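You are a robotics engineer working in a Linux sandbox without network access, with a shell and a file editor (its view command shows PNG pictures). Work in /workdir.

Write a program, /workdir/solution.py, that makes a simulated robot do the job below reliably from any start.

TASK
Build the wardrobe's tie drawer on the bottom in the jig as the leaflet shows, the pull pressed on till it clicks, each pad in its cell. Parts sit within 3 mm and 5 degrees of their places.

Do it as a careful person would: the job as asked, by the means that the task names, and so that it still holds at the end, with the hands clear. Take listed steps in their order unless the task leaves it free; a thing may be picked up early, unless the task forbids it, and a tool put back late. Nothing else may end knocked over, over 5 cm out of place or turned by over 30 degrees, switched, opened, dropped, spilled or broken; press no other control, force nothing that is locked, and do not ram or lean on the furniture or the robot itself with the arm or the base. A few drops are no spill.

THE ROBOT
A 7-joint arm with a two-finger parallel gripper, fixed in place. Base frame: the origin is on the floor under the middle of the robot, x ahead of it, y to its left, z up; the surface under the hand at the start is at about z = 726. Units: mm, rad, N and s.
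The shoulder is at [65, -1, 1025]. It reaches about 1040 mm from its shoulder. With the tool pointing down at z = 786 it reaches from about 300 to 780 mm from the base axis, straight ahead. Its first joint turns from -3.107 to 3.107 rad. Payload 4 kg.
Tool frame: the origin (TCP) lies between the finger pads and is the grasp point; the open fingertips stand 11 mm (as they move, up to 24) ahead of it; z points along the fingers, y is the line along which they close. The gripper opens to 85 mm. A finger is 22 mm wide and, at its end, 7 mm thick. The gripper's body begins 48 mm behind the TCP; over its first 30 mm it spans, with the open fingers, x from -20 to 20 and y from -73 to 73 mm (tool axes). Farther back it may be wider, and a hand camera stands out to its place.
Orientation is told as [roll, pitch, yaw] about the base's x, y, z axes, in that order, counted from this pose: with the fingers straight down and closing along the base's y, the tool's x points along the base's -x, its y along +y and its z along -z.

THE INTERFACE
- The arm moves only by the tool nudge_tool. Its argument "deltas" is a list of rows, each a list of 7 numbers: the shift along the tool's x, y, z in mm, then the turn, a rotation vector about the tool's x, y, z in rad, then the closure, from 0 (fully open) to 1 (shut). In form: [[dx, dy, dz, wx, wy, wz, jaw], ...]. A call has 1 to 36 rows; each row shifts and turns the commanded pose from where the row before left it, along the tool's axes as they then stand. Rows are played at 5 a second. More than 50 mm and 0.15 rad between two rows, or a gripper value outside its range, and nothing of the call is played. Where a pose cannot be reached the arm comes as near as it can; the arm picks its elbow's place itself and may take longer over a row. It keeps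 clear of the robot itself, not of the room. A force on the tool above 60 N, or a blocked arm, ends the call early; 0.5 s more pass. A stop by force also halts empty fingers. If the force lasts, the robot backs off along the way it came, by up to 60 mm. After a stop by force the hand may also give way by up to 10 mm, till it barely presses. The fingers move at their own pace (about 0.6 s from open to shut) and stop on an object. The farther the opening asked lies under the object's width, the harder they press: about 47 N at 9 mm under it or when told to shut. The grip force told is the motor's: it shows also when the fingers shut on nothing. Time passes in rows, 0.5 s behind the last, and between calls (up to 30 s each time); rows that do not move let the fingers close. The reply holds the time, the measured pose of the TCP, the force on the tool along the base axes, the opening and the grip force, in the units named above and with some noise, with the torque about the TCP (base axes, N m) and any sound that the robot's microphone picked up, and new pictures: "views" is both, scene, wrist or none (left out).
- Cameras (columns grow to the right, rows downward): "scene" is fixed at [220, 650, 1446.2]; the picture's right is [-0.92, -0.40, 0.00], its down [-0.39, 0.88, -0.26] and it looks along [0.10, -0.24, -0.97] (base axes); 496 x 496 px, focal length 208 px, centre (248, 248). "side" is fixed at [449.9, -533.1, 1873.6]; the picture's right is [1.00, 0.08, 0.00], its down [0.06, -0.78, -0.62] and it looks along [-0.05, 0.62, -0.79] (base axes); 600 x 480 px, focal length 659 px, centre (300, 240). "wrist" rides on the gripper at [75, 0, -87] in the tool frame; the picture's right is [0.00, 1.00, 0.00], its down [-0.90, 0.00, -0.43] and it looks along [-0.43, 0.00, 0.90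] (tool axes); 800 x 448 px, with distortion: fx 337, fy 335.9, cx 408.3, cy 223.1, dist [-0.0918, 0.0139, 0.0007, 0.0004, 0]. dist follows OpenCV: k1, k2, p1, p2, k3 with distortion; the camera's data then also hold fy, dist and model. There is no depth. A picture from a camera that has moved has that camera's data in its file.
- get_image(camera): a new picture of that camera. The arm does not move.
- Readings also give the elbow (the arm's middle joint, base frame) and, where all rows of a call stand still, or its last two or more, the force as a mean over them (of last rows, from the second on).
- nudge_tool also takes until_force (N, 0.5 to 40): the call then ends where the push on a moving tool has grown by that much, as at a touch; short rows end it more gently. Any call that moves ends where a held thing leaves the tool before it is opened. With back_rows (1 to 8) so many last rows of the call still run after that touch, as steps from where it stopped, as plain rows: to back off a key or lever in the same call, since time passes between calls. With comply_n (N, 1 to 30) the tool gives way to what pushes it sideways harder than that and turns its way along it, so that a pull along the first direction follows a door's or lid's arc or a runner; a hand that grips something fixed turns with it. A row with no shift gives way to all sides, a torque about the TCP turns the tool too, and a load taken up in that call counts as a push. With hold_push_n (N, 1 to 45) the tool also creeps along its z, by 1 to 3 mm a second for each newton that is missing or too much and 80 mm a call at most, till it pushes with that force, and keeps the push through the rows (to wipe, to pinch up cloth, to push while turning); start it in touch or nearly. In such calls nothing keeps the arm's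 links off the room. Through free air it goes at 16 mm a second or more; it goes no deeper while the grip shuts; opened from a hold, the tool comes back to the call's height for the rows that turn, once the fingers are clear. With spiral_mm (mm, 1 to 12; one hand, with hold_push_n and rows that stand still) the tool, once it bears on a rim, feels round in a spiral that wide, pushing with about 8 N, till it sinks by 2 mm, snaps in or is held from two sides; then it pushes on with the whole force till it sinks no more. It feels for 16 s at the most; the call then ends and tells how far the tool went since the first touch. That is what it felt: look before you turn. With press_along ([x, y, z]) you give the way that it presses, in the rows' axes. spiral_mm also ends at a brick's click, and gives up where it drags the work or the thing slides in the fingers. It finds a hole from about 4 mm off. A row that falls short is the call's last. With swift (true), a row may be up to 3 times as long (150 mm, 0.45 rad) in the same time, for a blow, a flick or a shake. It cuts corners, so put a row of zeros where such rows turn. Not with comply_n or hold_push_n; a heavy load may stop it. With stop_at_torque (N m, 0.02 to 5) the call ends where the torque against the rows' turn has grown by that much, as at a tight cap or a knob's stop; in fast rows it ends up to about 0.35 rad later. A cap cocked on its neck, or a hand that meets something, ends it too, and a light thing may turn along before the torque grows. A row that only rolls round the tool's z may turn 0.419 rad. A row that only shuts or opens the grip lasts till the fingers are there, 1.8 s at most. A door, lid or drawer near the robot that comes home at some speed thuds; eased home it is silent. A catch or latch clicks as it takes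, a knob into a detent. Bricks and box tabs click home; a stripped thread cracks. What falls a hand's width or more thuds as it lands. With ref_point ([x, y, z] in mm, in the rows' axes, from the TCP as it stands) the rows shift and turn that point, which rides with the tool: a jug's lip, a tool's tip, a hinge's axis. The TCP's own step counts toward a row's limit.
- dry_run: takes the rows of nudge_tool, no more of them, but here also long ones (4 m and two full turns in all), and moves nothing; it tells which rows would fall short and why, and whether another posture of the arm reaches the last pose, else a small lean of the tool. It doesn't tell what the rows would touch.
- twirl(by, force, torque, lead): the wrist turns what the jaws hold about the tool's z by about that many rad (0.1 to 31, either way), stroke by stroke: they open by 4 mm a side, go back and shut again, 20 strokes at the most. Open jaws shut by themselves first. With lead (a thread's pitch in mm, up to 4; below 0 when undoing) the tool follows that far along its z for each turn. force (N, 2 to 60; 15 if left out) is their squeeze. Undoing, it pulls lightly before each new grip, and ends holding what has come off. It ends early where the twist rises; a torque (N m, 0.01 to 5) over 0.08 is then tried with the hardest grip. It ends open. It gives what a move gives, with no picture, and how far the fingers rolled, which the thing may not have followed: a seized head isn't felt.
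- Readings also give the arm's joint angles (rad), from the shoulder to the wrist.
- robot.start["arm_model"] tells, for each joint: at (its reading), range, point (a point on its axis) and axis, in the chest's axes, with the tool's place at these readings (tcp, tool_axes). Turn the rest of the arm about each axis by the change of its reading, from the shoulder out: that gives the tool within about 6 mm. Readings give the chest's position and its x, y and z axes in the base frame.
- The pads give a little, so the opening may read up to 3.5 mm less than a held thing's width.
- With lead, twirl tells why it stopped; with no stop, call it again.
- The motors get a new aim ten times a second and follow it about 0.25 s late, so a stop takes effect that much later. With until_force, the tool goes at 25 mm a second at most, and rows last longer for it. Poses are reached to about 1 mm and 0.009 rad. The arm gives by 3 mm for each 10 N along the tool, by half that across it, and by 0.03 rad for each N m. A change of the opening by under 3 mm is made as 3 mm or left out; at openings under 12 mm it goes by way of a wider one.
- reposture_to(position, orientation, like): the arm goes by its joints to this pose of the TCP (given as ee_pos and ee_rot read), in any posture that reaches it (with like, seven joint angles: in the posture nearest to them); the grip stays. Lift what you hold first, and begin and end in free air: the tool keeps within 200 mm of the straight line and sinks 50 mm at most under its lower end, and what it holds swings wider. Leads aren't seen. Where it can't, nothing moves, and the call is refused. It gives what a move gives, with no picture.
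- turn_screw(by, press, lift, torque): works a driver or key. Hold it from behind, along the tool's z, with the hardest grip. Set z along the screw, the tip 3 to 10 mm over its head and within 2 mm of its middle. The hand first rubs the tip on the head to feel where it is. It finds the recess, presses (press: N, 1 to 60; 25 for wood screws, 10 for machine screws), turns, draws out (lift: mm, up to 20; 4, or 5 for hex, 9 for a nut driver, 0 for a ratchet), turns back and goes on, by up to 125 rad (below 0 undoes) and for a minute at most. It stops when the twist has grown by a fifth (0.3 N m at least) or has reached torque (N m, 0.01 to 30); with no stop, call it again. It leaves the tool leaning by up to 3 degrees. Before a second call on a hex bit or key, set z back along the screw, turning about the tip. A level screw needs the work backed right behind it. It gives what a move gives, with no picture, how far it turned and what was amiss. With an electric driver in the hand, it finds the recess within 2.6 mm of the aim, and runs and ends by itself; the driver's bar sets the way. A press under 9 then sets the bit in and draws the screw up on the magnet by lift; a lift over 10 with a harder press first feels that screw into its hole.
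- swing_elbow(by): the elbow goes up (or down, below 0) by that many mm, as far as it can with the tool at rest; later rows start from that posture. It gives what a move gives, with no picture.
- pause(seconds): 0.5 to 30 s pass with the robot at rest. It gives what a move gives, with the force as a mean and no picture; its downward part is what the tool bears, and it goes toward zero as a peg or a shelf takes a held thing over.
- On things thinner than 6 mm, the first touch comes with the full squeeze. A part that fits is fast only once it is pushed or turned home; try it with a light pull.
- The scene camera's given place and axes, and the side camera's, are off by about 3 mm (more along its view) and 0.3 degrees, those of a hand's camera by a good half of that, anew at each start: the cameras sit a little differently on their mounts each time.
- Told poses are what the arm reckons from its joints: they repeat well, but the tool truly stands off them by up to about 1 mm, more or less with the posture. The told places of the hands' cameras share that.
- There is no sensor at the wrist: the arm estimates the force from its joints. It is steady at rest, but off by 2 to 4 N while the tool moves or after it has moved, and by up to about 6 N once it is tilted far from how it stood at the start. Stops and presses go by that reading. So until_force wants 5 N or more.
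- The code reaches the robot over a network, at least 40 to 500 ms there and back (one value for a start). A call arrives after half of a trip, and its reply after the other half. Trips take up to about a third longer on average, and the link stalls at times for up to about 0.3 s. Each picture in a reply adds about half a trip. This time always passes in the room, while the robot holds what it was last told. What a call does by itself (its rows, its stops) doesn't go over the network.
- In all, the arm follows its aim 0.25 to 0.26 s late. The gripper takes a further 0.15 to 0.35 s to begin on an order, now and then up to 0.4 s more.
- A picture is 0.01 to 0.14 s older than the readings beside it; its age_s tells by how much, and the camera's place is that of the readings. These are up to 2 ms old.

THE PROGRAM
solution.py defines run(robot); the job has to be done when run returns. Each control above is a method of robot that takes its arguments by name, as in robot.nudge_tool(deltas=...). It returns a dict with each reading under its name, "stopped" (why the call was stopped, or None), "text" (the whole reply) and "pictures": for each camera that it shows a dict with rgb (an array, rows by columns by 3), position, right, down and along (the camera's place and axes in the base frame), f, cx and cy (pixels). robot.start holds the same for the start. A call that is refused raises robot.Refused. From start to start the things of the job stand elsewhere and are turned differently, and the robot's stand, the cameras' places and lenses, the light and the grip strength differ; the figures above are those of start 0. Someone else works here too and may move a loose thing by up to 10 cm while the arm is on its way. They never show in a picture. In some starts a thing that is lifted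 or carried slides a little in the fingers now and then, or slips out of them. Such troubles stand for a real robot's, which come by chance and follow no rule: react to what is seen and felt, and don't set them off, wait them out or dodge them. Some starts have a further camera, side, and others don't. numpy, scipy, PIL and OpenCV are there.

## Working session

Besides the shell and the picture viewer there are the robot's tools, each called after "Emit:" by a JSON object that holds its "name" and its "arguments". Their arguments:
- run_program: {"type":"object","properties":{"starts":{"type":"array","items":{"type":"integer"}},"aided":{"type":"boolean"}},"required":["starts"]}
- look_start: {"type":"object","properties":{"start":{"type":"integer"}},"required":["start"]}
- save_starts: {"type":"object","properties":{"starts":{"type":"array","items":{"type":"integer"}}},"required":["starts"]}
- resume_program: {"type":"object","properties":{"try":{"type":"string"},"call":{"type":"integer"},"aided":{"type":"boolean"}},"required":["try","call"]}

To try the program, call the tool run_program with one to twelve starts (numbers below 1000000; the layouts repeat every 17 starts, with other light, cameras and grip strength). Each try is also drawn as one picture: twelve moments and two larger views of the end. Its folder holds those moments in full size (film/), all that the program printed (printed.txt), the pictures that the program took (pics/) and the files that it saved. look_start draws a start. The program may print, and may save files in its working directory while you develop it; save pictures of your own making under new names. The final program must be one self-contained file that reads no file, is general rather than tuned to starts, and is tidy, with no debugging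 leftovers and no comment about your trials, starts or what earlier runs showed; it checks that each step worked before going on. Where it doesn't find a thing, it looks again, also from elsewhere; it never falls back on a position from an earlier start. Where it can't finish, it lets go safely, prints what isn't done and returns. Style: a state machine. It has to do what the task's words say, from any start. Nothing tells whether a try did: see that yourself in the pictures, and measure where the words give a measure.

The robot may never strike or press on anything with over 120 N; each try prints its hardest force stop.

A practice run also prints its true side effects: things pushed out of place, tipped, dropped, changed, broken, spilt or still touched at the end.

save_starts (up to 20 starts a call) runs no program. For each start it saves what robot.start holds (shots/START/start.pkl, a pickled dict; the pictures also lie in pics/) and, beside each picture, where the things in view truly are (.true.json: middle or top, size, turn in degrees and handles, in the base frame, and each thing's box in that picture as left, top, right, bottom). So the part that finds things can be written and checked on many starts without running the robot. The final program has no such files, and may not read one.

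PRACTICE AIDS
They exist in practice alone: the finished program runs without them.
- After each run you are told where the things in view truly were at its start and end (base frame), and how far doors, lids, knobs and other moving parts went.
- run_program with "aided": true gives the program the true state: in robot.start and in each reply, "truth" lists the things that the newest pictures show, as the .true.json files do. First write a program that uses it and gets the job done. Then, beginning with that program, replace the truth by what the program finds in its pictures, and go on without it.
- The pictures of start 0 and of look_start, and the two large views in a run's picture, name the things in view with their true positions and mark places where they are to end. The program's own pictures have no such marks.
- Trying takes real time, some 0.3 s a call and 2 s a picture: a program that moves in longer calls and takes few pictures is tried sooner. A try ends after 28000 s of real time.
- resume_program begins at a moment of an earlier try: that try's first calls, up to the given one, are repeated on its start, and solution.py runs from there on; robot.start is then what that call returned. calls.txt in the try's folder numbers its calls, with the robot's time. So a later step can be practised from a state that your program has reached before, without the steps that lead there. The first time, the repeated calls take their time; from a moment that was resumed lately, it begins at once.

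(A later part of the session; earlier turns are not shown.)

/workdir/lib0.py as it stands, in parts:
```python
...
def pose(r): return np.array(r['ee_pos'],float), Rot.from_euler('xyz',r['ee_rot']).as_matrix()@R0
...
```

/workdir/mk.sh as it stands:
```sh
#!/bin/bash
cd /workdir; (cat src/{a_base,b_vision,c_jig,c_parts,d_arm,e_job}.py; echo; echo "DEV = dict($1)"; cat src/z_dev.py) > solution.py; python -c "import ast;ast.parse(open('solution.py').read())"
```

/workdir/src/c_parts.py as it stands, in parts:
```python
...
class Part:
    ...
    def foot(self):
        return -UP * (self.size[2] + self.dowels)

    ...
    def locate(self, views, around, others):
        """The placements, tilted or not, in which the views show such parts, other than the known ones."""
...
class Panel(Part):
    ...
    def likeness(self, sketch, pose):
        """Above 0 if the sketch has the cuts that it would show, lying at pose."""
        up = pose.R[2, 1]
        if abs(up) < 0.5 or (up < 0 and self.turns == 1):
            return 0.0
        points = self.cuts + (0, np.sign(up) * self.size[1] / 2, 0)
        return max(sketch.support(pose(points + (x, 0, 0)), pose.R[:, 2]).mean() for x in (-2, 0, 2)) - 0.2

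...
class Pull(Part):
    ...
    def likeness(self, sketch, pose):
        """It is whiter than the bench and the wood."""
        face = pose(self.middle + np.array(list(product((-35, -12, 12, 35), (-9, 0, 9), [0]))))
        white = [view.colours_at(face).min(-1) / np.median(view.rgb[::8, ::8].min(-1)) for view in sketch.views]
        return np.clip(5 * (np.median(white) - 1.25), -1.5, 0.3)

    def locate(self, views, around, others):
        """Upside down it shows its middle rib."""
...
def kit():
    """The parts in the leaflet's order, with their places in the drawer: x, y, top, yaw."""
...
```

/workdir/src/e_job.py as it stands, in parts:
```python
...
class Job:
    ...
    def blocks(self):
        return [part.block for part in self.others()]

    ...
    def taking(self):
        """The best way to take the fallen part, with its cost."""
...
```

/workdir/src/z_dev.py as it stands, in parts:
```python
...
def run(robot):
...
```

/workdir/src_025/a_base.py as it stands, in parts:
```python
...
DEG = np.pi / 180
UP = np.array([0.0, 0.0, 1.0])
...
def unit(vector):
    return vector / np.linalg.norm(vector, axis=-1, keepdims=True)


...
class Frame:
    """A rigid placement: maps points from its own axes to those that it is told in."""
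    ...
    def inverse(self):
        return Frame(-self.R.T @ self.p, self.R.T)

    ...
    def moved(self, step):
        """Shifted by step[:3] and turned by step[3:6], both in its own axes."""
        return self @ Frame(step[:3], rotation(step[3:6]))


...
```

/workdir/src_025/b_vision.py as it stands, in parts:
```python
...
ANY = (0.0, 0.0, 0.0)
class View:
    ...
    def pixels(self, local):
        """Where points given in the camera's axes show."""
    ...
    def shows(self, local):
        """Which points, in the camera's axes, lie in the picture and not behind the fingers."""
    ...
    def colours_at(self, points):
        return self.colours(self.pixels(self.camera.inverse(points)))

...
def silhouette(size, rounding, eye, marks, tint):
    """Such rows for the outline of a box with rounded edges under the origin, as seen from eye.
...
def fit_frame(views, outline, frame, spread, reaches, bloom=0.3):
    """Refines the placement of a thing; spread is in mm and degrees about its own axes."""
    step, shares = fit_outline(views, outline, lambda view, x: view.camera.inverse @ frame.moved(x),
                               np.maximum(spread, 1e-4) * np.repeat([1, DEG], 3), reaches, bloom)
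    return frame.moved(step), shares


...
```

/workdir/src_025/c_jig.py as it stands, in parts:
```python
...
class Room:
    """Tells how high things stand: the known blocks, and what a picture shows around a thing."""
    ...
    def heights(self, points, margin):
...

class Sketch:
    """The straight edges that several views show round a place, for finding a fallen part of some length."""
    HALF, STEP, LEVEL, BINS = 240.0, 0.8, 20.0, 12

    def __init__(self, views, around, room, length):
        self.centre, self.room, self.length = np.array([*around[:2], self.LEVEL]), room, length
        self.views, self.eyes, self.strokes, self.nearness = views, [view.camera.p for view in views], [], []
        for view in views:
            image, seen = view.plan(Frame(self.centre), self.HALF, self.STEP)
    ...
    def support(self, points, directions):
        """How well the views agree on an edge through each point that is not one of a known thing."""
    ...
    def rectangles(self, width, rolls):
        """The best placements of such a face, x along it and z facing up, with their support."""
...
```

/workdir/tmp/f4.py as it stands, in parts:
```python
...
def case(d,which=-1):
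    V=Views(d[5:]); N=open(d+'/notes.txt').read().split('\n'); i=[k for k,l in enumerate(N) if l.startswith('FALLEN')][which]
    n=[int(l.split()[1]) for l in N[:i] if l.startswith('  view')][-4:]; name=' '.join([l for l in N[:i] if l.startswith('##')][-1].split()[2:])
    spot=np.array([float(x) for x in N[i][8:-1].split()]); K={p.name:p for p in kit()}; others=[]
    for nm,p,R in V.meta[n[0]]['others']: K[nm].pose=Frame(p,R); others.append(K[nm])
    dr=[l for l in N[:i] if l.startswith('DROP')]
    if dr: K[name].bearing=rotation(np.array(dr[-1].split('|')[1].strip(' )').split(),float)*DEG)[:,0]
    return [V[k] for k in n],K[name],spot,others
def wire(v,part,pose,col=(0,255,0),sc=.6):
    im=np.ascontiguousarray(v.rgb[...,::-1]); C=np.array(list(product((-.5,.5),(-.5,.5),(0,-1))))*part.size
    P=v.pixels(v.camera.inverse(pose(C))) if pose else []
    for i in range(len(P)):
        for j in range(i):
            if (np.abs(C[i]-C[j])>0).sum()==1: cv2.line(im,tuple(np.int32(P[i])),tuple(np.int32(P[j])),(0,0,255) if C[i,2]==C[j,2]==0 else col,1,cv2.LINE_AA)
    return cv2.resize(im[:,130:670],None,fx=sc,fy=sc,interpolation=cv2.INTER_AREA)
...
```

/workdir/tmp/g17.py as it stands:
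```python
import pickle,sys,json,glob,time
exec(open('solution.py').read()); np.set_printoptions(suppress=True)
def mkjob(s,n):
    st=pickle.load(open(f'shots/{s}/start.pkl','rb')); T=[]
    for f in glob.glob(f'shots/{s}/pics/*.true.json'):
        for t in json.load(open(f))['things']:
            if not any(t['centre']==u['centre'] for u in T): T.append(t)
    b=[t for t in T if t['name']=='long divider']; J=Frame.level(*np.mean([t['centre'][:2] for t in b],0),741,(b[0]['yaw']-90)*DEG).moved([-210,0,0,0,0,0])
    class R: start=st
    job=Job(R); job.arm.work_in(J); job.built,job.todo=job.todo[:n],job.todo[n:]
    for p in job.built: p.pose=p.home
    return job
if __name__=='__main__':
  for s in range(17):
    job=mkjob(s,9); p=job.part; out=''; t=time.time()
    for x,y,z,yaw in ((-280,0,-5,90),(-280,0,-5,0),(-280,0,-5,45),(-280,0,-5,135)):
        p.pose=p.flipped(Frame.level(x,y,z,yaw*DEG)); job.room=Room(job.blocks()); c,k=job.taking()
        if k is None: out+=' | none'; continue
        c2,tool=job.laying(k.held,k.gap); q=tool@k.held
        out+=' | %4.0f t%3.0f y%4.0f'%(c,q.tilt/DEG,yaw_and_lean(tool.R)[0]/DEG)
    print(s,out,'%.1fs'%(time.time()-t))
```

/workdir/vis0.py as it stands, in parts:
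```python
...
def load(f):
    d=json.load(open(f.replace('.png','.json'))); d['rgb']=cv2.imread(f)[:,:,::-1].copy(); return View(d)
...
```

Emit:
{"name": "resume_program", "arguments": {"try": "025_start121", "call": 153, "aided": true}}

```text
start 121: the program ran to its end; ended at 937 s after 131 calls; force stops 0; side effects: none; picture: runs/028_start121/film.png
truly, at the start (base frame, mm): drawer side middle [251.0, 548.0, 755.0], turned -45.0 degrees; drawer side middle [216.0, 583.0, 755.0], turned 135.0 degrees; beech drawer back middle [180.0, 619.0, 759.0], turned -135.0 degrees; walnut drawer front middle [145.0, 654.0, 765.0], turned -135.0 degrees; long divider middle [534.0, 265.0, 753.0], turned 45.0 degrees; long divider middle [555.0, 244.0, 753.0], turned 45.0 degrees; short divider middle [576.0, 223.0, 753.0], turned 45.0 degrees; short divider middle [598.0, 202.0, 753.0], turned 45.0 degrees; short divider middle [619.0, 180.0, 753.0], turned 45.0 degrees; watch cushion middle [645.0, -21.0, 737.0], turned 92.0 degrees; watch cushion middle [764.0, 279.0, 737.0], turned 61.0 degrees; watch cushion middle [633.0, 87.0, 737.0], turned -53.0 degrees; ring pad middle [756.0, 160.0, 735.0], turned 81.0 degrees; ring pad middle [676.0, 358.0, 735.0], turned 50.0 degrees; edge pull middle [307.0, 697.0, 725.0], turned -63.0 degrees; drawer bottom middle [396.0, 403.0, 736.0], turned -45.0 degrees
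truly, at the end (base frame, mm): drawer side middle [311.0, 488.0, 761.0], turned -45.0 degrees; drawer side middle [481.0, 318.0, 761.0], turned 135.0 degrees; beech drawer back middle [180.0, 619.0, 759.0], turned -135.0 degrees; walnut drawer front middle [608.0, 186.0, 777.0], turned -135.0 degrees; long divider middle [534.0, 265.0, 753.0], turned 45.0 degrees; long divider middle [555.0, 244.0, 753.0], turned 45.0 degrees; short divider middle [576.0, 223.0, 753.0], turned 45.0 degrees; short divider middle [599.0, 203.0, 753.0], turned 45.0 degrees; short divider middle [620.0, 181.0, 753.0], turned 45.0 degrees; watch cushion middle [645.0, -21.0, 737.0], turned 92.0 degrees; watch cushion middle [764.0, 279.0, 737.0], turned 61.0 degrees; watch cushion middle [633.0, 87.0, 737.0], turned -53.0 degrees; ring pad middle [756.0, 160.0, 735.0], turned 81.0 degrees; ring pad middle [676.0, 358.0, 735.0], turned 50.0 degrees; edge pull middle [307.0, 697.0, 725.0], turned -63.0 degrees; drawer bottom middle [396.0, 403.0, 736.0], turned -45.0 degrees
Not done: front, back, near long divider, far long divider, left short divider, middle short divider, right short divider, pull, left watch cushion, middle watch cushion, right watch cushion, near ring pad, far ring pad
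```

```bash
cd /workdir; grep -E "^(candidate|SALVAGE|CLEAR|TROUBLE|FALLEN|## set_down)" runs/028_start121/notes.txt | cut -c1-150 | head -24; python dv.py 028_start121 4 0.5 0 1 2 3 4 5 6 7
```

```text
FALLEN [301.   0.   0.]
candidate 1.37 (331.48 -10.77 34.89 | -68.70 69.87 -69.31)
SALVAGE -9.1 60 76 (331.48 -10.77 34.89 | -68.70 69.87 -69.31) (301.48 -10.51 48.89 | -127.83 -126.73 0.00) [-0. 30. 14.]
## set_down front
FALLEN [301.  -0.   0.]
candidate 1.32 (331.83 3.01 35.36 | -68.80 69.59 -68.79)
SALVAGE -9.1 60 76 (331.83 3.01 35.36 | -68.80 69.59 -68.79) (301.83 3.01 49.36 | -127.27 -127.29 0.00) [-0. 30. 14.]
## set_down front
FALLEN [301.  -0.   0.]
candidate 1.37 (331.24 4.82 35.99 | -68.94 69.19 -68.07)
SALVAGE -9.1 60 76 (331.24 4.82 35.99 | -68.94 69.19 -68.07) (301.25 4.45 49.99 | 126.48 128.08 0.00) [-0. 30. 14.]
## set_down front
FALLEN [301.  -0.   0.]
candidate 1.31 (331.54 1.11 36.62 | -69.45 69.28 -69.76)
SALVAGE -9.1 60 76 (331.54 1.11 36.62 | -69.45 69.28 -69.76) (301.54 1.25 50.62 | 127.56 127.00 0.00) [ 0. 30. 14.]
## set_down front
FALLEN [301.  -0.   0.]
candidate 1.35 (332.04 -5.33 36.56 | -68.45 69.68 -68.08)
SALVAGE -9.1 60 76 (332.04 -5.33 36.56 | -68.45 69.68 -68.08) (302.04 -5.49 50.56 | -126.94 -127.62 0.00) [ 0. 30. 14.]
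## set_down front
FALLEN [301.   0.   0.]
candidate 1.36 (331.44 0.29 34.95 | -68.40 69.95 -68.71)
SALVAGE -9.1 60 76 (331.44 0.29 34.95 | -68.40 69.95 -68.71) (301.45 0.43 48.95 | -127.56 -127.00 0.00) [ 0. 30. 14.]
## set_down front
```

View /workdir/tmp/m.png

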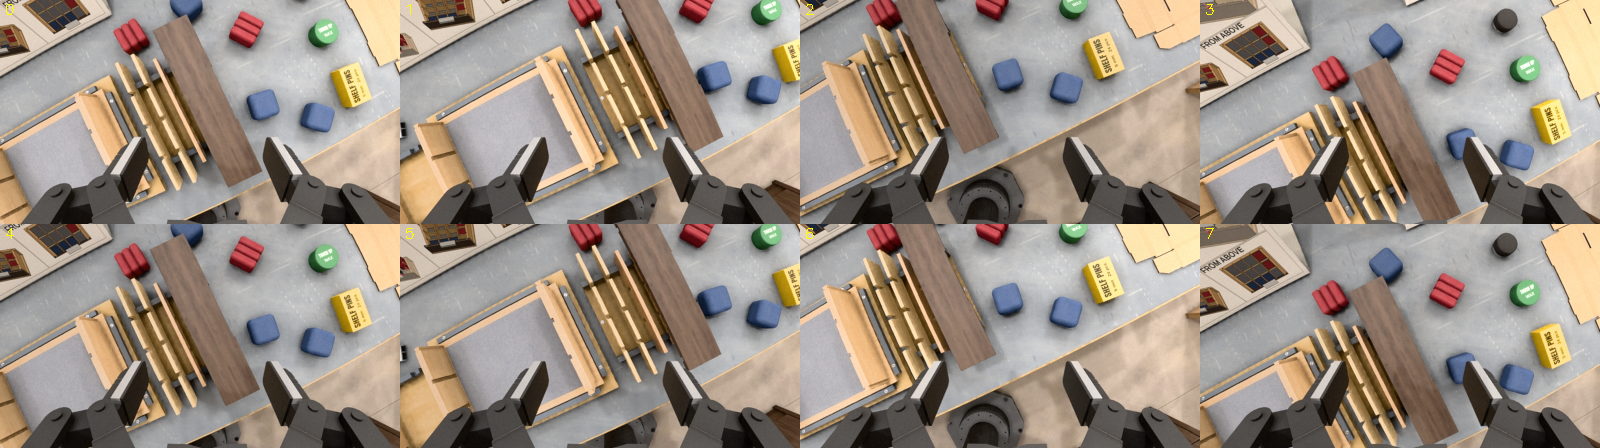

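```bash
cd /workdir; ./mk.sh ""; cat > tmp/h1.py <<'E'
exec(open('tmp/g17.py').read().split("if __name__")[0])
for n in (0,1,2,3,4,6):
  out=''
  for s in range(17):
    job=mkjob(s,n); p=job.part; job.room=Room(job.blocks())
    x,z,facing=p.trestle; inward,face=np.array([facing,0,0]),UP
    p.pose=Frame((x,0,z+p.size[1]/2),np.array([np.cross(face,inward),face,inward]).T)
    c,k=job.taking(); out+=' %3.0f%s'%(c,'' if k and k.upright else '!')
  print(p.name.ljust(18),out,flush=True)
E
python tmp/h1.py
```

```text
left side           -12 -12 -12 -12 -12 -12 -12 -12 -12 -12 -12 -12 -12 -12 -12 -12 -12
right side          -12 -12 -12 -12 -12 -12 -12 -12 -12 -12 -12 -12 -12 -12 -12 -12 -12
front               -12  -9!  -9! -12  -9! -12  -9!  -9! -10 -12 -12 -12 -12  -9!  -9! -12 -12
back                -13 -13 -13 -13 -13 -13 -13 -13 -13 -13 -13 -13 -13 -13 -13 -13 -13
near long divider   -13 -13 -13 -13 -13 -13 -13 -13 -13 -13 -13 -13 -13 -13 -13 -13 -13
left short divider  -13 -13 -13 -13 -13 -13 -13 -13 -13 -13 -13 -13 -13 -13 -13 -13 -13
```

```bash
cd /workdir; python - <<'E'
import glob,pickle
for d in sorted(glob.glob('runs/0[12]*')):
    try: N=open(d+'/notes.txt').read().split('\n')
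    except: continue
    L=[]
    for i,l in enumerate(N):
        if l.startswith('FALLEN'):
            name=' '.join([x for x in N[:i] if x.startswith('##')][-1].split()[2:])
            L.append(name if not any(w in name for w in('pad','cush','pull')) else None)
    if any(L): print(d[5:],[(k,n.replace(' divider','')) for k,n in enumerate(L) if n][:4],sum(map(bool,L)))
M=pickle.load(open('runs/027_start123/views.pkl','rb'))
for t in M[0]['truth'][:2]: print(t)
E
```

```text
017_start55 [(0, 'left short')] 1
020_start56 [(0, 'right short')] 1
020_start57 [(0, 'far long')] 1
020_start58 [(0, 'back')] 1
020_start59 [(0, 'front')] 1
020_start60 [(0, 'left short')] 1
020_start61 [(0, 'back')] 1
020_start62 [(0, 'near long')] 1
020_start63 [(0, 'far long')] 1
020_start64 [(0, 'right side')] 1
020_start65 [(0, 'left side')] 1
020_start66 [(0, 'near long')] 1
020_start67 [(0, 'left short')] 1
021_start69 [(0, 'back'), (1, 'near long'), (2, 'near long'), (3, 'near long')] 7
021_start70 [(0, 'back')] 1
021_start71 [(0, 'right side'), (1, 'right side')] 2
021_start72 [(0, 'back')] 1
021_start73 [(0, 'far long'), (1, 'far long')] 2
021_start74 [(0, 'back')] 1
021_start75 [(0, 'left side'), (1, 'left short')] 2
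021_start76 [(0, 'left side'), (1, 'left side'), (2, 'left side'), (3, 'left side')] 6
021_start77 [(0, 'back')] 1
021_start78 [(0, 'back'), (1, 'back')] 2
021_start79 [(0, 'far long'), (1, 'far long'), (2, 'far long'), (3, 'far long')] 4
022_start80 [(0, 'near long')] 1
022_start87 [(0, 'right side'), (1, 'right side')] 2
022_start88 [(0, 'right side'), (1, 'right side'), (2, 'right side')] 3
022_start89 [(0, 'right side'), (1, 'right side')] 2
023_start90 [(0, 'front'), (1, 'front'), (2, 'front'), (3, 'front')] 5
024_start109 [(0, 'left side')] 1
027_start123 [(0, 'left side'), (1, 'left side'), (2, 'left side'), (3, 'left side')] 10
028_start121 [(0, 'front'), (1, 'front'), (2, 'front'), (3, 'front')] 10
{'name': 'drawer side', 'centre': [229.0, 490.0, 741.0], 'size': [12.0, 192.0, 55.0], 'yaw': -45.0, 'tilt': 44, 'foot_top_z': [717.0, 765.0]}
{'name': 'drawer side', 'centre': [180.0, 548.0, 755.0], 'size': [12.0, 192.0, 55.0], 'yaw': 135.0, 'tilt': 0, 'foot_top_z': [728.0, 783.0]}
```

```bash
cd /workdir; cat > tmp/h2.py <<'E'
exec(open('tmp/f4.py').read().split("if __name__=='__main__':\n  ims")[0])
def cases(pat='runs/0[123]*'):
    for d in sorted(glob.glob(pat)):
        try: N=open(d+'/notes.txt').read().split('\n')
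        except: continue
        k=0; last=None
        for i,l in enumerate(N):
            if l.startswith('FALLEN'):
                name=' '.join([x for x in N[:i] if x.startswith('##')][-1].split()[2:])
                if not any(w in name for w in('pad','cush','pull')): yield d,k
                k+=1
def truth(vs,part,others):
    best=None
    for v in vs:
        for t in v.truth or []:
            if abs(max(t['size'])-part.size[0]-2*part.tail)<1 and ('walnut' in t['name'])==part.dark:
                c=v.work.inverse(t['centre'])
                if all(np.linalg.norm(c-o.pose(o.middle))>8 for o in others if o.size==part.size): best=(c,t['tilt'],t['yaw']-v.work.yaw/DEG)
    return best
def err(part,pose,T):
    if pose is None or T is None: return 'none' if pose is None else 'no truth'
    e=pose((0,0,part.foot[2]/2))-T[0]; return 'along %5.1f side %5.1f up %5.1f tilt %4.0f/%3d'%(e@pose.R[:,0],e@np.cross(UP,pose.R[:,0]),e[2],pose.tilt/DEG,T[1])
if __name__=='__main__':
    C=[]; seen=[]
    for d,k in cases():
        vs,part,spot,others=case(d,k); T=truth(vs,part,others)
        if T is None or any(s[0]==d and np.linalg.norm(s[1]-T[0])<4 for s in seen): continue
        seen.append((d,T[0])); C.append((d,k))
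        t=time.time(); P=part.locate(vs,spot,others)
        print(d[5:],k,part.name[:11].ljust(11),T[0].round(),err(part,P[0] if P else None,T),'%.1fs'%(time.time()-t),flush=True)
    pickle.dump(C,open('tmp/cases.pkl','wb'))
E
python tmp/h2.py
```

```text
017_start55 0 left short  [255.   1.  13.] along   0.4 side  -0.3 up  -1.8 tilt    0/  0 12.5s
020_start56 0 right short [251.  -8.   5.] along  -2.6 side   0.4 up  -0.9 tilt   90/ 90 12.1s
020_start57 0 far long di [14. 23. 43.] along   4.3 side   0.8 up   1.8 tilt   11/ 13 12.7s
020_start58 0 back        [-0.  0. -5.] along  68.6 side -217.0 up  30.0 tilt    0/  0 13.7sTraceback (most recent call last):
  File "/workdir/tmp/h2.py", line 26, in <module>
    vs,part,spot,others=case(d,k); T=truth(vs,part,others)
                                     ~~~~~^^^^^^^^^^^^^^^^
  File "/workdir/tmp/h2.py", line 16, in truth
    if abs(max(t['size'])-part.size[0]-2*part.tail)<1 and ('walnut' in t['name'])==part.dark:
               ~^^^^^^^^
KeyError: 'size'
```

```bash
cd /workdir; sed -i "s/if abs(max(t\['size'\])/if 'size' in t and 'bottom' not in t['name'] and abs(max(t['size'])/" tmp/h2.py; python tmp/h2.py
```

```text
< truncated: earlier output is in /tmp/bash_jobs.1000/5a8d6e9f0276/stdout >
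ilt    0/  0 14.0s
020_start59 0 front       [-355.   -1.   23.] along  -3.1 side   0.6 up  -0.5 tilt    0/  0 11.3s
020_start60 0 left short  [-56. -20.  49.] along   2.3 side   0.6 up   0.7 tilt   80/ 90 13.2s
020_start61 0 back        [-364.   -1.    8.] along  -2.4 side  -0.6 up   1.0 tilt   90/ 90 12.4s
020_start62 0 near long d [185.  -4.   5.] along   1.8 side  -0.1 up   0.4 tilt   90/ 90 13.0s
020_start63 0 far long di [82. 32. 40.] along   1.4 side   0.3 up   1.5 tilt   90/ 86 12.4s
020_start64 0 right side  [ 14. -12.   6.] along  -1.9 side   0.2 up   1.7 tilt   90/ 90 12.4s
020_start65 0 left side   [-220.   -4.    7.] along   3.2 side   0.9 up  -0.0 tilt   80/ 90 11.3s
020_start66 0 near long d [ 45. -35.  34.] along  -1.8 side  -1.1 up   1.2 tilt   90/ 84 8.1s
020_start67 0 left short  [163. -19.  -8.] along   2.2 side   0.9 up   4.5 tilt   52/ 50 7.6s
021_start69 0 back        [-332.    4.    6.] along   3.3 side   1.6 up   0.8 tilt   90/ 90 11.1s
021_start69 1 near long d [8. 7. 1.] along   1.7 side  -0.8 up   3.1 tilt   90/ 90 13.8s
021_start69 2 near long d [13. -2.  1.] along  -3.6 side  -1.0 up   0.9 tilt   90/ 90 13.2s
021_start70 0 back        [-33.  65.  53.] along  -2.1 side   0.5 up  -1.8 tilt   12/ 13 14.5s
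021_start71 0 right side  [-65.  -4.   6.] along  -1.6 side   0.3 up   2.2 tilt   90/ 90 9.9s
021_start71 1 right side  [207.  -0.  36.] along   2.1 side   8.3 up   0.5 tilt   90/ 90 12.8s
021_start72 0 back        [-27.  71.  52.] along  -0.5 side   0.5 up   1.2 tilt   12/ 12 13.9s
021_start73 0 far long di [170. -13.  23.] along   2.9 side   1.0 up   0.5 tilt   90/ 93 11.9s
021_start73 1 far long di [-309.   -5.    5.] along   2.0 side  -1.1 up  -1.3 tilt   90/ 90 12.3s
021_start74 0 back        [-295.    6.   26.] along  -2.4 side   1.9 up   0.9 tilt    0/  0 14.2s
021_start75 0 left side   [-121.    0.   20.] along   3.4 side  -7.0 up   1.4 tilt   16/  0 12.2s
021_start75 1 left short  [-12.  -3.  46.] along   1.2 side   0.2 up  -2.0 tilt   90/ 90 13.0s
021_start76 0 left side   [-102.  -15.    6.] along   7.2 side  -0.4 up   0.2 tilt   90/ 90 12.6s
021_start76 1 left side   [209.   4.  36.] along  -2.3 side  -7.4 up   0.6 tilt   90/ 90 12.3s
021_start77 0 back        [-174.   50.    3.] along   2.3 side   0.1 up   1.4 tilt   76/ 73 13.5s
021_start78 0 back        [-62.  23.  42.] along   2.8 side   0.6 up  -1.4 tilt   90/ 96 14.0s
021_start78 1 back        [-314.    1.    9.] along   3.1 side   0.2 up  -1.5 tilt   90/ 90 13.3s
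021_start79 0 far long di [169.  -1.   4.] along   3.0 side  -0.1 up  -1.4 tilt   90/ 90 12.2s
021_start79 3 far long di [-307.   -4.    5.] along   1.7 side   0.5 up  -1.0 tilt   90/ 90 13.4s
022_start80 0 near long d [ 76. -22.  38.] along  -2.3 side   0.3 up   1.4 tilt   90/ 85 14.2s
022_start87 0 right side  [-15.  -8.   6.] along   0.1 side   0.4 up  -1.7 tilt   90/ 90 13.7s
022_start87 1 right side  [206.  -2.  36.] along   2.2 side   7.1 up  -1.2 tilt   90/ 90 11.4s
022_start88 0 right side  [-260.    2.    7.] along   2.2 side  -1.6 up   2.2 tilt   90/ 90 7.0s
022_start88 1 right side  [-245.   14.    7.] along   3.3 side  -0.7 up  -0.6 tilt   90/ 90 7.1s
022_start88 2 right side  [207.   5.  35.] along   1.9 side   0.4 up   0.6 tilt   90/ 90 8.2s
022_start89 0 right side  [-9. -8.  6.] along   1.2 side  -0.4 up   2.2 tilt   90/ 90 13.1s
022_start89 1 right side  [207.   3.  36.] along   2.5 side   7.0 up  -0.9 tilt   90/ 90 12.2s
023_start90 0 front       [-336.    1.   18.] along  -2.1 side   0.1 up  -0.3 tilt   56/ 58 13.0s
023_start90 1 front       [231.   3.  30.] along  -3.0 side   4.5 up   8.9 tilt   90/139 11.8s
023_start90 2 front       [241.   3.  33.] along  -2.2 side  -0.3 up  -2.0 tilt    0/180 13.6s
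023_start90 3 front       [-352.    3.   29.] none 14.2s
024_start109 0 left side   [-206.   -3.   21.] along   2.6 side  -0.7 up  -1.7 tilt    8/  6 12.6s
027_start123 0 left side   [-180.   -7.   -1.] along  -1.3 side  -0.1 up   1.0 tilt   64/ 44 12.6s
Still running in the background as job /tmp/bash_jobs.1000/5a8d6e9f0276 (pid 12258).
```

```bash
cd /workdir; sleep 45; tail -5 /tmp/bash_jobs.1000/5a8d6e9f0276/stdout; python - <<'E'
exec(open('tmp/h2.py').read().split("if __name__=='__main__':\n    C=")[0])
C=pickle.load(open('tmp/cases.pkl','rb')); print(len(C))
D=[]
for d,k in C:
    vs,part,spot,others=case(d,k); D.append((d,k))
ims=[]
for d,k in [('runs/027_start123',0),('runs/023_start90',1),('runs/020_start65',0),('runs/020_start60',0)]:
    vs,part,spot,others=case(d,k); P=part.locate(vs,spot,others)
    row=[]
    for v in vs:
        im=wire(v,part,P[0],sc=1); c=v.pixels(v.camera.inverse(P[0](part.middle)))-[130,0]; x,y=np.int32(np.clip(c,[130,130],[410,318]))
        row.append(cv2.resize(im[y-130:y+130,x-130:x+130],None,fx=1.5,fy=1.5,interpolation=cv2.INTER_CUBIC))
    ims.append(np.hstack(row))
cv2.imwrite('tmp/o.png',np.vstack(ims))
E
```

```text
027_start123 2 left side   [-219.    5.    7.] along  -2.6 side   6.5 up   1.9 tilt   90/ 90 11.5s
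027_start123 6 left side   [-219.    9.    7.] along  -2.8 side   5.3 up   3.9 tilt   90/ 90 12.0s
028_start121 0 front       [302.  -6.  36.] along  -4.6 side   0.3 up  -1.3 tilt   90/ 90 14.8s
028_start121 1 front       [302.   5.  36.] along   2.4 side   0.0 up  -0.9 tilt   90/ 90 14.4s
028_start121 3 front       [303.  -1.  36.] along  -2.2 side  -1.0 up   0.4 tilt   90/ 90 15.2s
52
```

View /workdir/tmp/o.png

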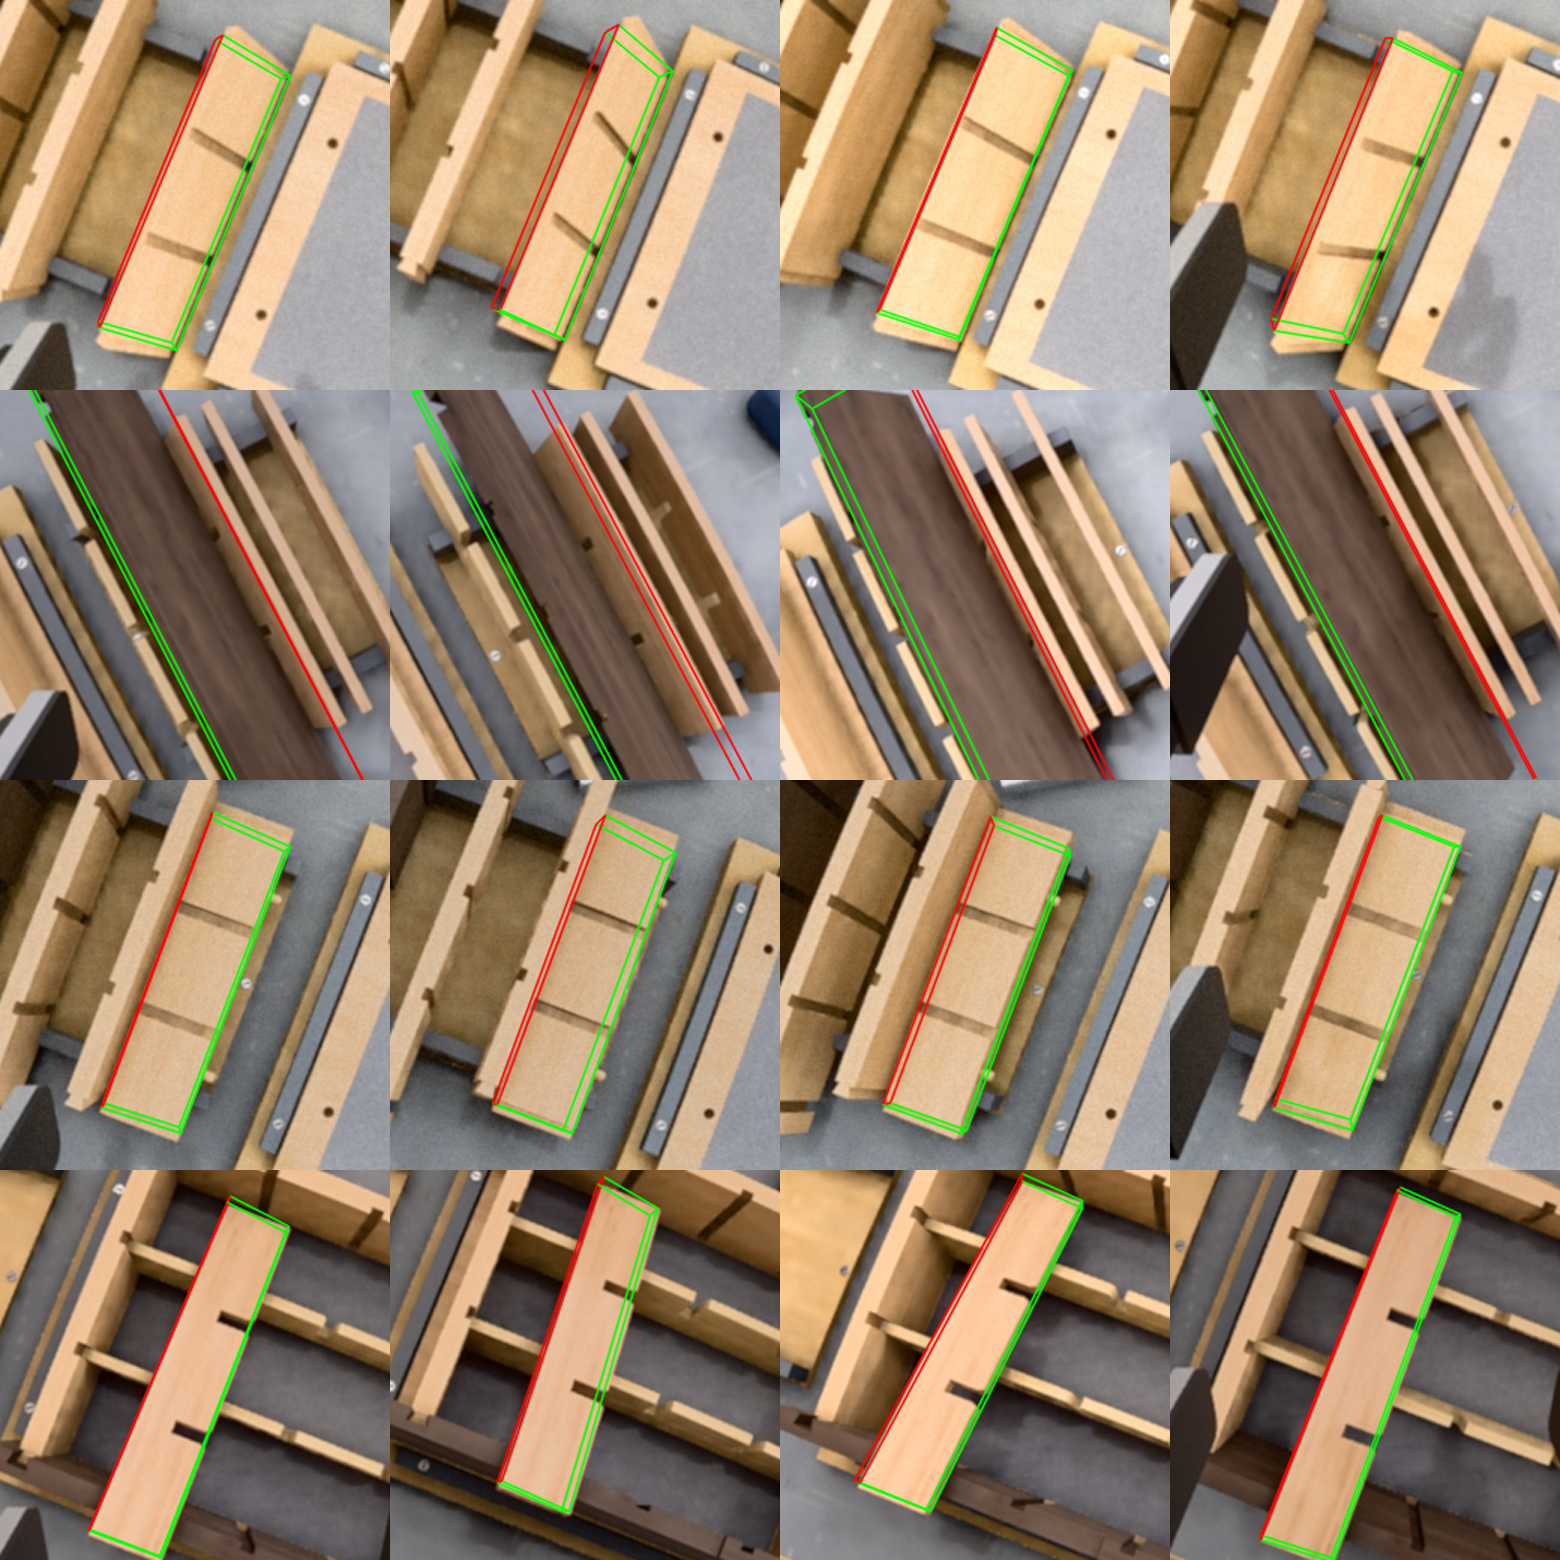

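```bash
cd /workdir; cat > tmp/h3.py <<'E'
# caches the sketch stage for every case
exec(open('tmp/h2.py').read().split("if __name__=='__main__':\n    C=")[0])
import os
C=pickle.load(open('tmp/cases.pkl','rb'))[int(sys.argv[1])::2]
for d,k in C:
    f=f'tmp/sk_{d[5:]}_{k}.pkl'
    vs,part,spot,others=case(d,k)
    sketch = Sketch(vs, spot, Room([o.block for o in others]), part.size[0] + 2 * part.tail)
    askew=np.arange(10,59,4); out={}
    for j in (1,2):
        rolls=(0,*askew,*-askew) if part.size[j]>20 else (-25,0,25)
        out[j]=[(s,f_.p,f_.R) for s,f_ in sketch.rectangles(part.size[j],rolls)]
    pickle.dump((out,sketch.lines),open(f,'wb'))
E
(python tmp/h3.py 0 & python tmp/h3.py 1; wait); python - <<'E'
import cProfile,pstats
exec(open('/workdir/tmp/h2.py').read().split("if __name__=='__main__':\n    C=")[0])
vs,part,spot,others=case('runs/027_start123',0)
cProfile.run('part.locate(vs,spot,others)','/tmp/p'); pstats.Stats('/tmp/p').sort_stats('cumtime').print_stats(12)
E
```

```text
Wed Dec 30 03:57:14 2026    /tmp/p

         5547800 function calls in 9.149 seconds

   Ordered by: cumulative time
   List reduced from 200 to 12 due to restriction <12>

   ncalls  tottime  percall  cumtime  percall filename:lineno(function)
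        1    0.000    0.000    9.149    9.149 {built-in method builtins.exec}
        1    0.002    0.002    9.149    9.149 <string>:1(<module>)
        1    0.010    0.010    9.147    9.147 <string>:109(locate)
        2    0.160    0.080    7.477    3.738 <string>:187(rectangles)
    15709    1.339    0.000    7.345    0.000 <string>:157(support)
    16189    0.640    0.000    5.158    0.000 <string>:116(heights)
   259024    1.506    0.000    4.364    0.000 <string>:68(covers)
        1    0.051    0.051    1.179    1.179 <string>:136(__init__)
   262620    0.867    0.000    0.908    0.000 <string>:53(__call__)
   269414    0.859    0.000    0.859    0.000 {method 'reduce' of 'numpy.ufunc' objects}
```

```bash
cd /workdir; cat > tmp/h4.py <<'E'
exec(open('tmp/h2.py').read().split("if __name__=='__main__':\n    C=")[0])
def hidden(room, points, eye):
    rays = points[:, None] + np.arange(4, 90, 4)[:, None] * unit(eye - points)[:, None]
    return np.any(room.heights(rays.reshape(-1, 3), 0).reshape(rays.shape[:2]) > rays[..., 2] + 1, 1)
def refine(self, sketch, pose):
    size = np.add(self.size, (2 * self.tail, 0, 0))
    marks = [np.linspace(-0.45, 0.45, n) * s for s, n in zip(size, (20, 2 + self.size[1] // 4, self.size[2] // 5))]
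    def outline(eye):
        rows = silhouette(size, 0.3, eye, marks, ANY)
        return rows[~hidden(sketch.room, pose(rows[:, :3]), pose(eye))]
    return fit_frame(sketch.views, outline, pose, (4, 3, 3, 10, 2, 2), (6, 3, 2))
def inner(self, sketch, pose):
    pts = pose(np.array(list(product(np.linspace(-.42, .42, 12), [0], np.linspace(-.88, -.12, 7)))) * self.size)
    out = []
    for v in sketch.views:
        ok = v.shows(v.camera.inverse(pts)) & ~hidden(sketch.room, pts + 6 * unit(v.camera.p - pts), v.camera.p)
        out.append((v.colours_at(pts[ok]) / np.median(v.rgb[::8, ::8].mean(-1))))
    return np.vstack(out)
def cands(self, views, around, others):
    sketch = Sketch(views, around, Room([other.block for other in others]), self.size[0] + 2 * self.tail)
    flanks = np.array(list(product(np.linspace(-0.45, 0.45, 19), (-0.5, 0.5), (0, -1)))) * self.size
    askew, found = np.arange(10, 59, 8), []
    for k in (1, 2):
        rolls, leans = ((0, *askew, *-askew), [0]) if self.size[k] > 20 else ((-25, 0, 25), range(-32, 33, 16))
        for (score, face), lean in product(sketch.rectangles(self.size[k], rolls), leans):
            box = face.moved([0, 0, 0, lean * DEG, 0, 0]).moved([0, 0, -self.size[3 - k] / 2, (k - 1) * np.pi / 2, 0, 0])
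            pose = box @ Frame(-self.middle)
            score += sketch.support(pose(flanks), pose.R[:, 0]).mean() / 2
            score -= np.clip(sketch.room.heights(pose(flanks), 0) - pose(flanks)[:, 2] - 3, 0, 20).mean() / 10
            found.append((score, pose))
    out = []
    for score, pose in sorted(found, key=lambda f: -f[0])[:70]:
        fit, shares = refine(self, sketch, pose)
        box = fit @ Frame(self.middle); P = [box @ Frame(R=np.diag([x, y, x * y])) @ Frame(-self.middle) for x, y in product((-1, 1), (-1, 1))]
        out.append(dict(s0=score, shares=shares, sup=sketch.support(fit(flanks), fit.R[:, 0]).mean(), pen=np.clip(sketch.room.heights(fit(flanks), 0) - fit(flanks)[:, 2] - 3, 0, 20).mean(),
                        poses=[(p.p, p.R) for p in P], like=[self.likeness(sketch, p) for p in P], inner=inner(self, sketch, fit), start=(pose.p, pose.R)))
    return out
if __name__=='__main__':
    src=open('src/c_jig.py').read().replace('[:12]','[:30]'); exec(src[src.index('class Sketch'):])
    for d,k in pickle.load(open('tmp/cases.pkl','rb'))[int(sys.argv[1])::2]:
        vs,part,spot,others=case(d,k); t=time.time()
        pickle.dump((cands(part,vs,spot,others),truth(vs,part,others),part.name),open(f'tmp/sk_{d[5:]}_{k}.pkl','wb'))
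    print(time.time()-t)
E
sed -i "s/^if __name__=='__main__':\$/if __name__=='__main__':/" tmp/h4.py; export OMP_NUM_THREADS=1; (python tmp/h4.py 0 & python tmp/h4.py 1; wait)
```

```text
19.999303817749023
19.674715995788574
```

```bash
cd /workdir; cat > tmp/h5.py <<'E'
exec(open('tmp/h2.py').read().split("if __name__=='__main__':\n    C=")[0])
K={p.name:p for p in kit()}
D=[(d[5:],k,*pickle.load(open(f'tmp/sk_{d[5:]}_{k}.pkl','rb'))) for d,k in pickle.load(open('tmp/cases.pkl','rb'))]
def miss(part,c,T):
    # best over the four look-alikes
    return min((np.linalg.norm(Frame(*p)((0,0,part.foot[2]/2))-T[0])+abs(Frame(*p).tilt/DEG-T[1])/3,i) for i,p in enumerate(c['poses']))
def score(c,part): return c['shares'][1]*2+c['shares'][0]*.7+c['sup']*.5+max(c['like'])*.5-c['pen']/5
if __name__=='__main__':
  for d,k,C,T,name in D:
    part=K[name]; S=[score(c,part) for c in C]; M=[miss(part,c,T)[0] for c in C]; b=int(np.argmax(S)); o=int(np.argmin(M))
    wrong=max([s for s,m in zip(S,M) if m>6],default=0)
    print(d,k,name[:9].ljust(9),'miss %5.1f'%M[b],'S %.2f'%S[b],C[b]['shares'].round(2),'rank',b,'wrong %.2f'%wrong,('| best %.1f S %.2f %s'%(M[o],S[o],C[o]['shares'].round(2)) if M[b]>3.5 else ''))
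E
python tmp/h5.py
```

```text
017_start55 0 left shor miss   2.0 S 2.50 [0.82 0.83] rank 38 wrong 2.07 
020_start56 0 right sho miss   1.3 S 3.14 [0.99 0.86] rank 6 wrong 2.27 
020_start57 0 far long  miss   1.3 S 2.70 [0.79 0.91] rank 64 wrong 2.26 
020_start58 0 back      miss   1.1 S 2.64 [0.86 0.89] rank 61 wrong 1.79 
020_start59 0 front     miss   0.8 S 2.57 [1.   0.81] rank 55 wrong 1.57 
020_start60 0 left shor miss   1.0 S 3.16 [0.88 0.91] rank 15 wrong 2.51 
020_start61 0 back      miss   1.6 S 3.12 [0.94 0.93] rank 18 wrong 2.44 
020_start62 0 near long miss   1.6 S 3.19 [0.94 0.9 ] rank 21 wrong 1.77 
020_start63 0 far long  miss   3.1 S 3.17 [0.83 0.95] rank 16 wrong 2.71 
020_start64 0 right sid miss   0.5 S 2.95 [0.94 0.83] rank 34 wrong 2.50 
020_start65 0 left side miss   1.0 S 3.03 [0.91 0.91] rank 24 wrong 2.20 
020_start66 0 near long miss   1.8 S 3.11 [0.89 0.88] rank 16 wrong 2.68 
020_start67 0 left shor miss   4.6 S 2.38 [0.73 0.75] rank 16 wrong 2.06 | best 4.5 S 2.36 [0.74 0.73]
021_start69 0 back      miss   2.1 S 3.26 [0.97 0.96] rank 10 wrong 2.67 
021_start69 1 near long miss   1.9 S 2.99 [0.92 0.87] rank 36 wrong 2.94 
021_start69 2 near long miss   3.7 S 3.14 [0.89 0.97] rank 16 wrong 2.27 | best 3.4 S 3.12 [0.88 0.96]
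021_start70 0 back      miss   0.6 S 2.08 [0.82 0.61] rank 13 wrong 1.51 
021_start71 0 right sid miss   1.8 S 3.03 [0.9  0.88] rank 39 wrong 2.75 
021_start71 1 right sid miss   1.4 S 2.87 [0.76 0.85] rank 16 wrong 2.42 
021_start72 0 back      miss   1.1 S 2.35 [0.66 0.8 ] rank 47 wrong 2.21 
021_start73 0 far long  miss   1.0 S 3.21 [0.88 0.95] rank 13 wrong 2.28 
021_start73 1 far long  miss   1.3 S 3.22 [0.96 0.89] rank 10 wrong 2.49 
021_start74 0 back      miss   1.5 S 2.74 [0.95 0.91] rank 10 wrong 1.78 
021_start75 0 left side miss   0.5 S 2.26 [0.42 0.86] rank 44 wrong 2.07 
021_start75 1 left shor miss   2.7 S 2.95 [0.7  0.88] rank 2 wrong 2.57 
021_start76 0 left side miss   0.6 S 2.87 [0.89 1.  ] rank 48 wrong 2.50 
021_start76 1 left side miss   2.1 S 2.48 [0.6  0.89] rank 27 wrong 2.34 
021_start77 0 back      miss   1.4 S 2.71 [0.95 0.89] rank 15 wrong 2.20 
021_start78 0 back      miss   2.2 S 2.80 [0.86 0.95] rank 29 wrong 1.73 
021_start78 1 back      miss   1.4 S 2.99 [0.99 0.98] rank 15 wrong 2.57 
021_start79 0 far long  miss   0.8 S 3.19 [1.  0.9] rank 14 wrong 1.79 
021_start79 3 far long  miss   1.3 S 3.20 [0.97 0.88] rank 24 wrong 1.64 
022_start80 0 near long miss   2.1 S 3.04 [0.9  0.86] rank 8 wrong 2.73 
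022_start87 0 right sid miss   1.0 S 2.80 [0.71 0.86] rank 39 wrong 2.53 
022_start87 1 right sid miss   0.4 S 2.82 [0.69 0.84] rank 21 wrong 1.90 
022_start88 0 right sid miss   1.9 S 2.52 [0.88 0.82] rank 16 wrong 2.21 
022_start88 1 right sid miss   2.3 S 2.57 [0.89 0.81] rank 8 wrong 2.33 
022_start88 2 right sid miss   1.2 S 2.73 [0.91 0.91] rank 5 wrong 2.54 
022_start89 0 right sid miss   2.5 S 3.05 [0.79 0.94] rank 0 wrong 2.62 
022_start89 1 right sid miss   1.5 S 3.12 [0.91 0.93] rank 67 wrong 2.23 
023_start90 0 front     miss   1.2 S 2.24 [0.97 0.95] rank 26 wrong 2.06 
023_start90 1 front     miss  17.8 S 1.82 [0.32 0.68] rank 26 wrong 1.82 | best 15.3 S 0.79 [0.12 0.32]
023_start90 2 front     miss   1.0 S 2.56 [0.94 0.82] rank 14 wrong 1.82 
023_start90 3 front     miss 521.7 S 1.56 [0.16 0.7 ] rank 28 wrong 1.56 | best 184.8 S 0.23 [0.58 0.11]
024_start109 0 left side miss   1.0 S 2.26 [0.66 0.76] rank 30 wrong 1.78 
027_start123 0 left side miss   7.4 S 2.81 [0.59 0.9 ] rank 16 wrong 2.81 | best 2.5 S 2.46 [0.77 0.71]
027_start123 1 left side miss   2.8 S 3.05 [0.73 0.93] rank 23 wrong 2.15 
027_start123 2 left side miss   3.0 S 2.92 [0.69 0.9 ] rank 11 wrong 2.09 
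027_start123 6 left side miss   5.7 S 2.90 [0.63 0.93] rank 2 wrong 2.09 | best 4.0 S 2.89 [0.73 0.88]
028_start121 0 front     miss   0.9 S 2.48 [1.   0.75] rank 7 wrong 2.05 
028_start121 1 front     miss   0.8 S 2.42 [0.97 0.73] rank 14 wrong 1.93 
028_start121 3 front     miss   0.7 S 2.49 [0.98 0.77] rank 11 wrong 2.06 
```

```bash
cd /workdir; cat > tmp/h6.py <<'E'
exec(open('tmp/h5.py').read().split("if __name__=='__main__':\n  for")[0])
ims=[]
for a in sys.argv[1:]:
    d,k,which=a.split(':'); _,_,C,T,name=[x for x in D if x[0]==d and x[1]==int(k)][0]; part=K[name]; vs,_,spot,others=case('runs/'+d,int(k))
    S=[score(c,part) for c in C]; M=[miss(part,c,T) for c in C]; b=int(np.argmax(S)) if which=='s' else int(np.argmin([m[0] for m in M]))
    P=Frame(*C[b]['poses'][M[b][1]]); print(a,err(part,P,T),T); row=[]
    for v in vs:
        im=wire(v,part,P,sc=1); c=v.pixels(v.camera.inverse(P(part.middle)))-[130,0]; x,y=np.int32(np.clip(c,[130,130],[410,318]))
        row.append(cv2.resize(im[y-130:y+130,x-130:x+130],None,fx=1.4,fy=1.4,interpolation=cv2.INTER_CUBIC))
    ims.append(np.hstack(row))
cv2.imwrite('tmp/o.png',np.vstack(ims))
E
python tmp/h6.py 027_start123:0:s 027_start123:0:m 023_start90:1:s
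```

```text
027_start123:0:s along  -0.1 side   2.0 up   4.9 tilt   50/ 44 (array([-179.52936247,   -6.52562558,   -1.15593187]), 44, np.float64(0.0491237277675296))
027_start123:0:m along  -0.2 side  -0.5 up   2.1 tilt   45/ 44 (array([-179.52936247,   -6.52562558,   -1.15593187]), 44, np.float64(0.0491237277675296))
023_start90:1:s along  -0.7 side   4.3 up   3.5 tilt  102/139 (array([231.37808506,   3.42428459,  29.90946488]), 139, np.float64(-90.19732296544906))
```

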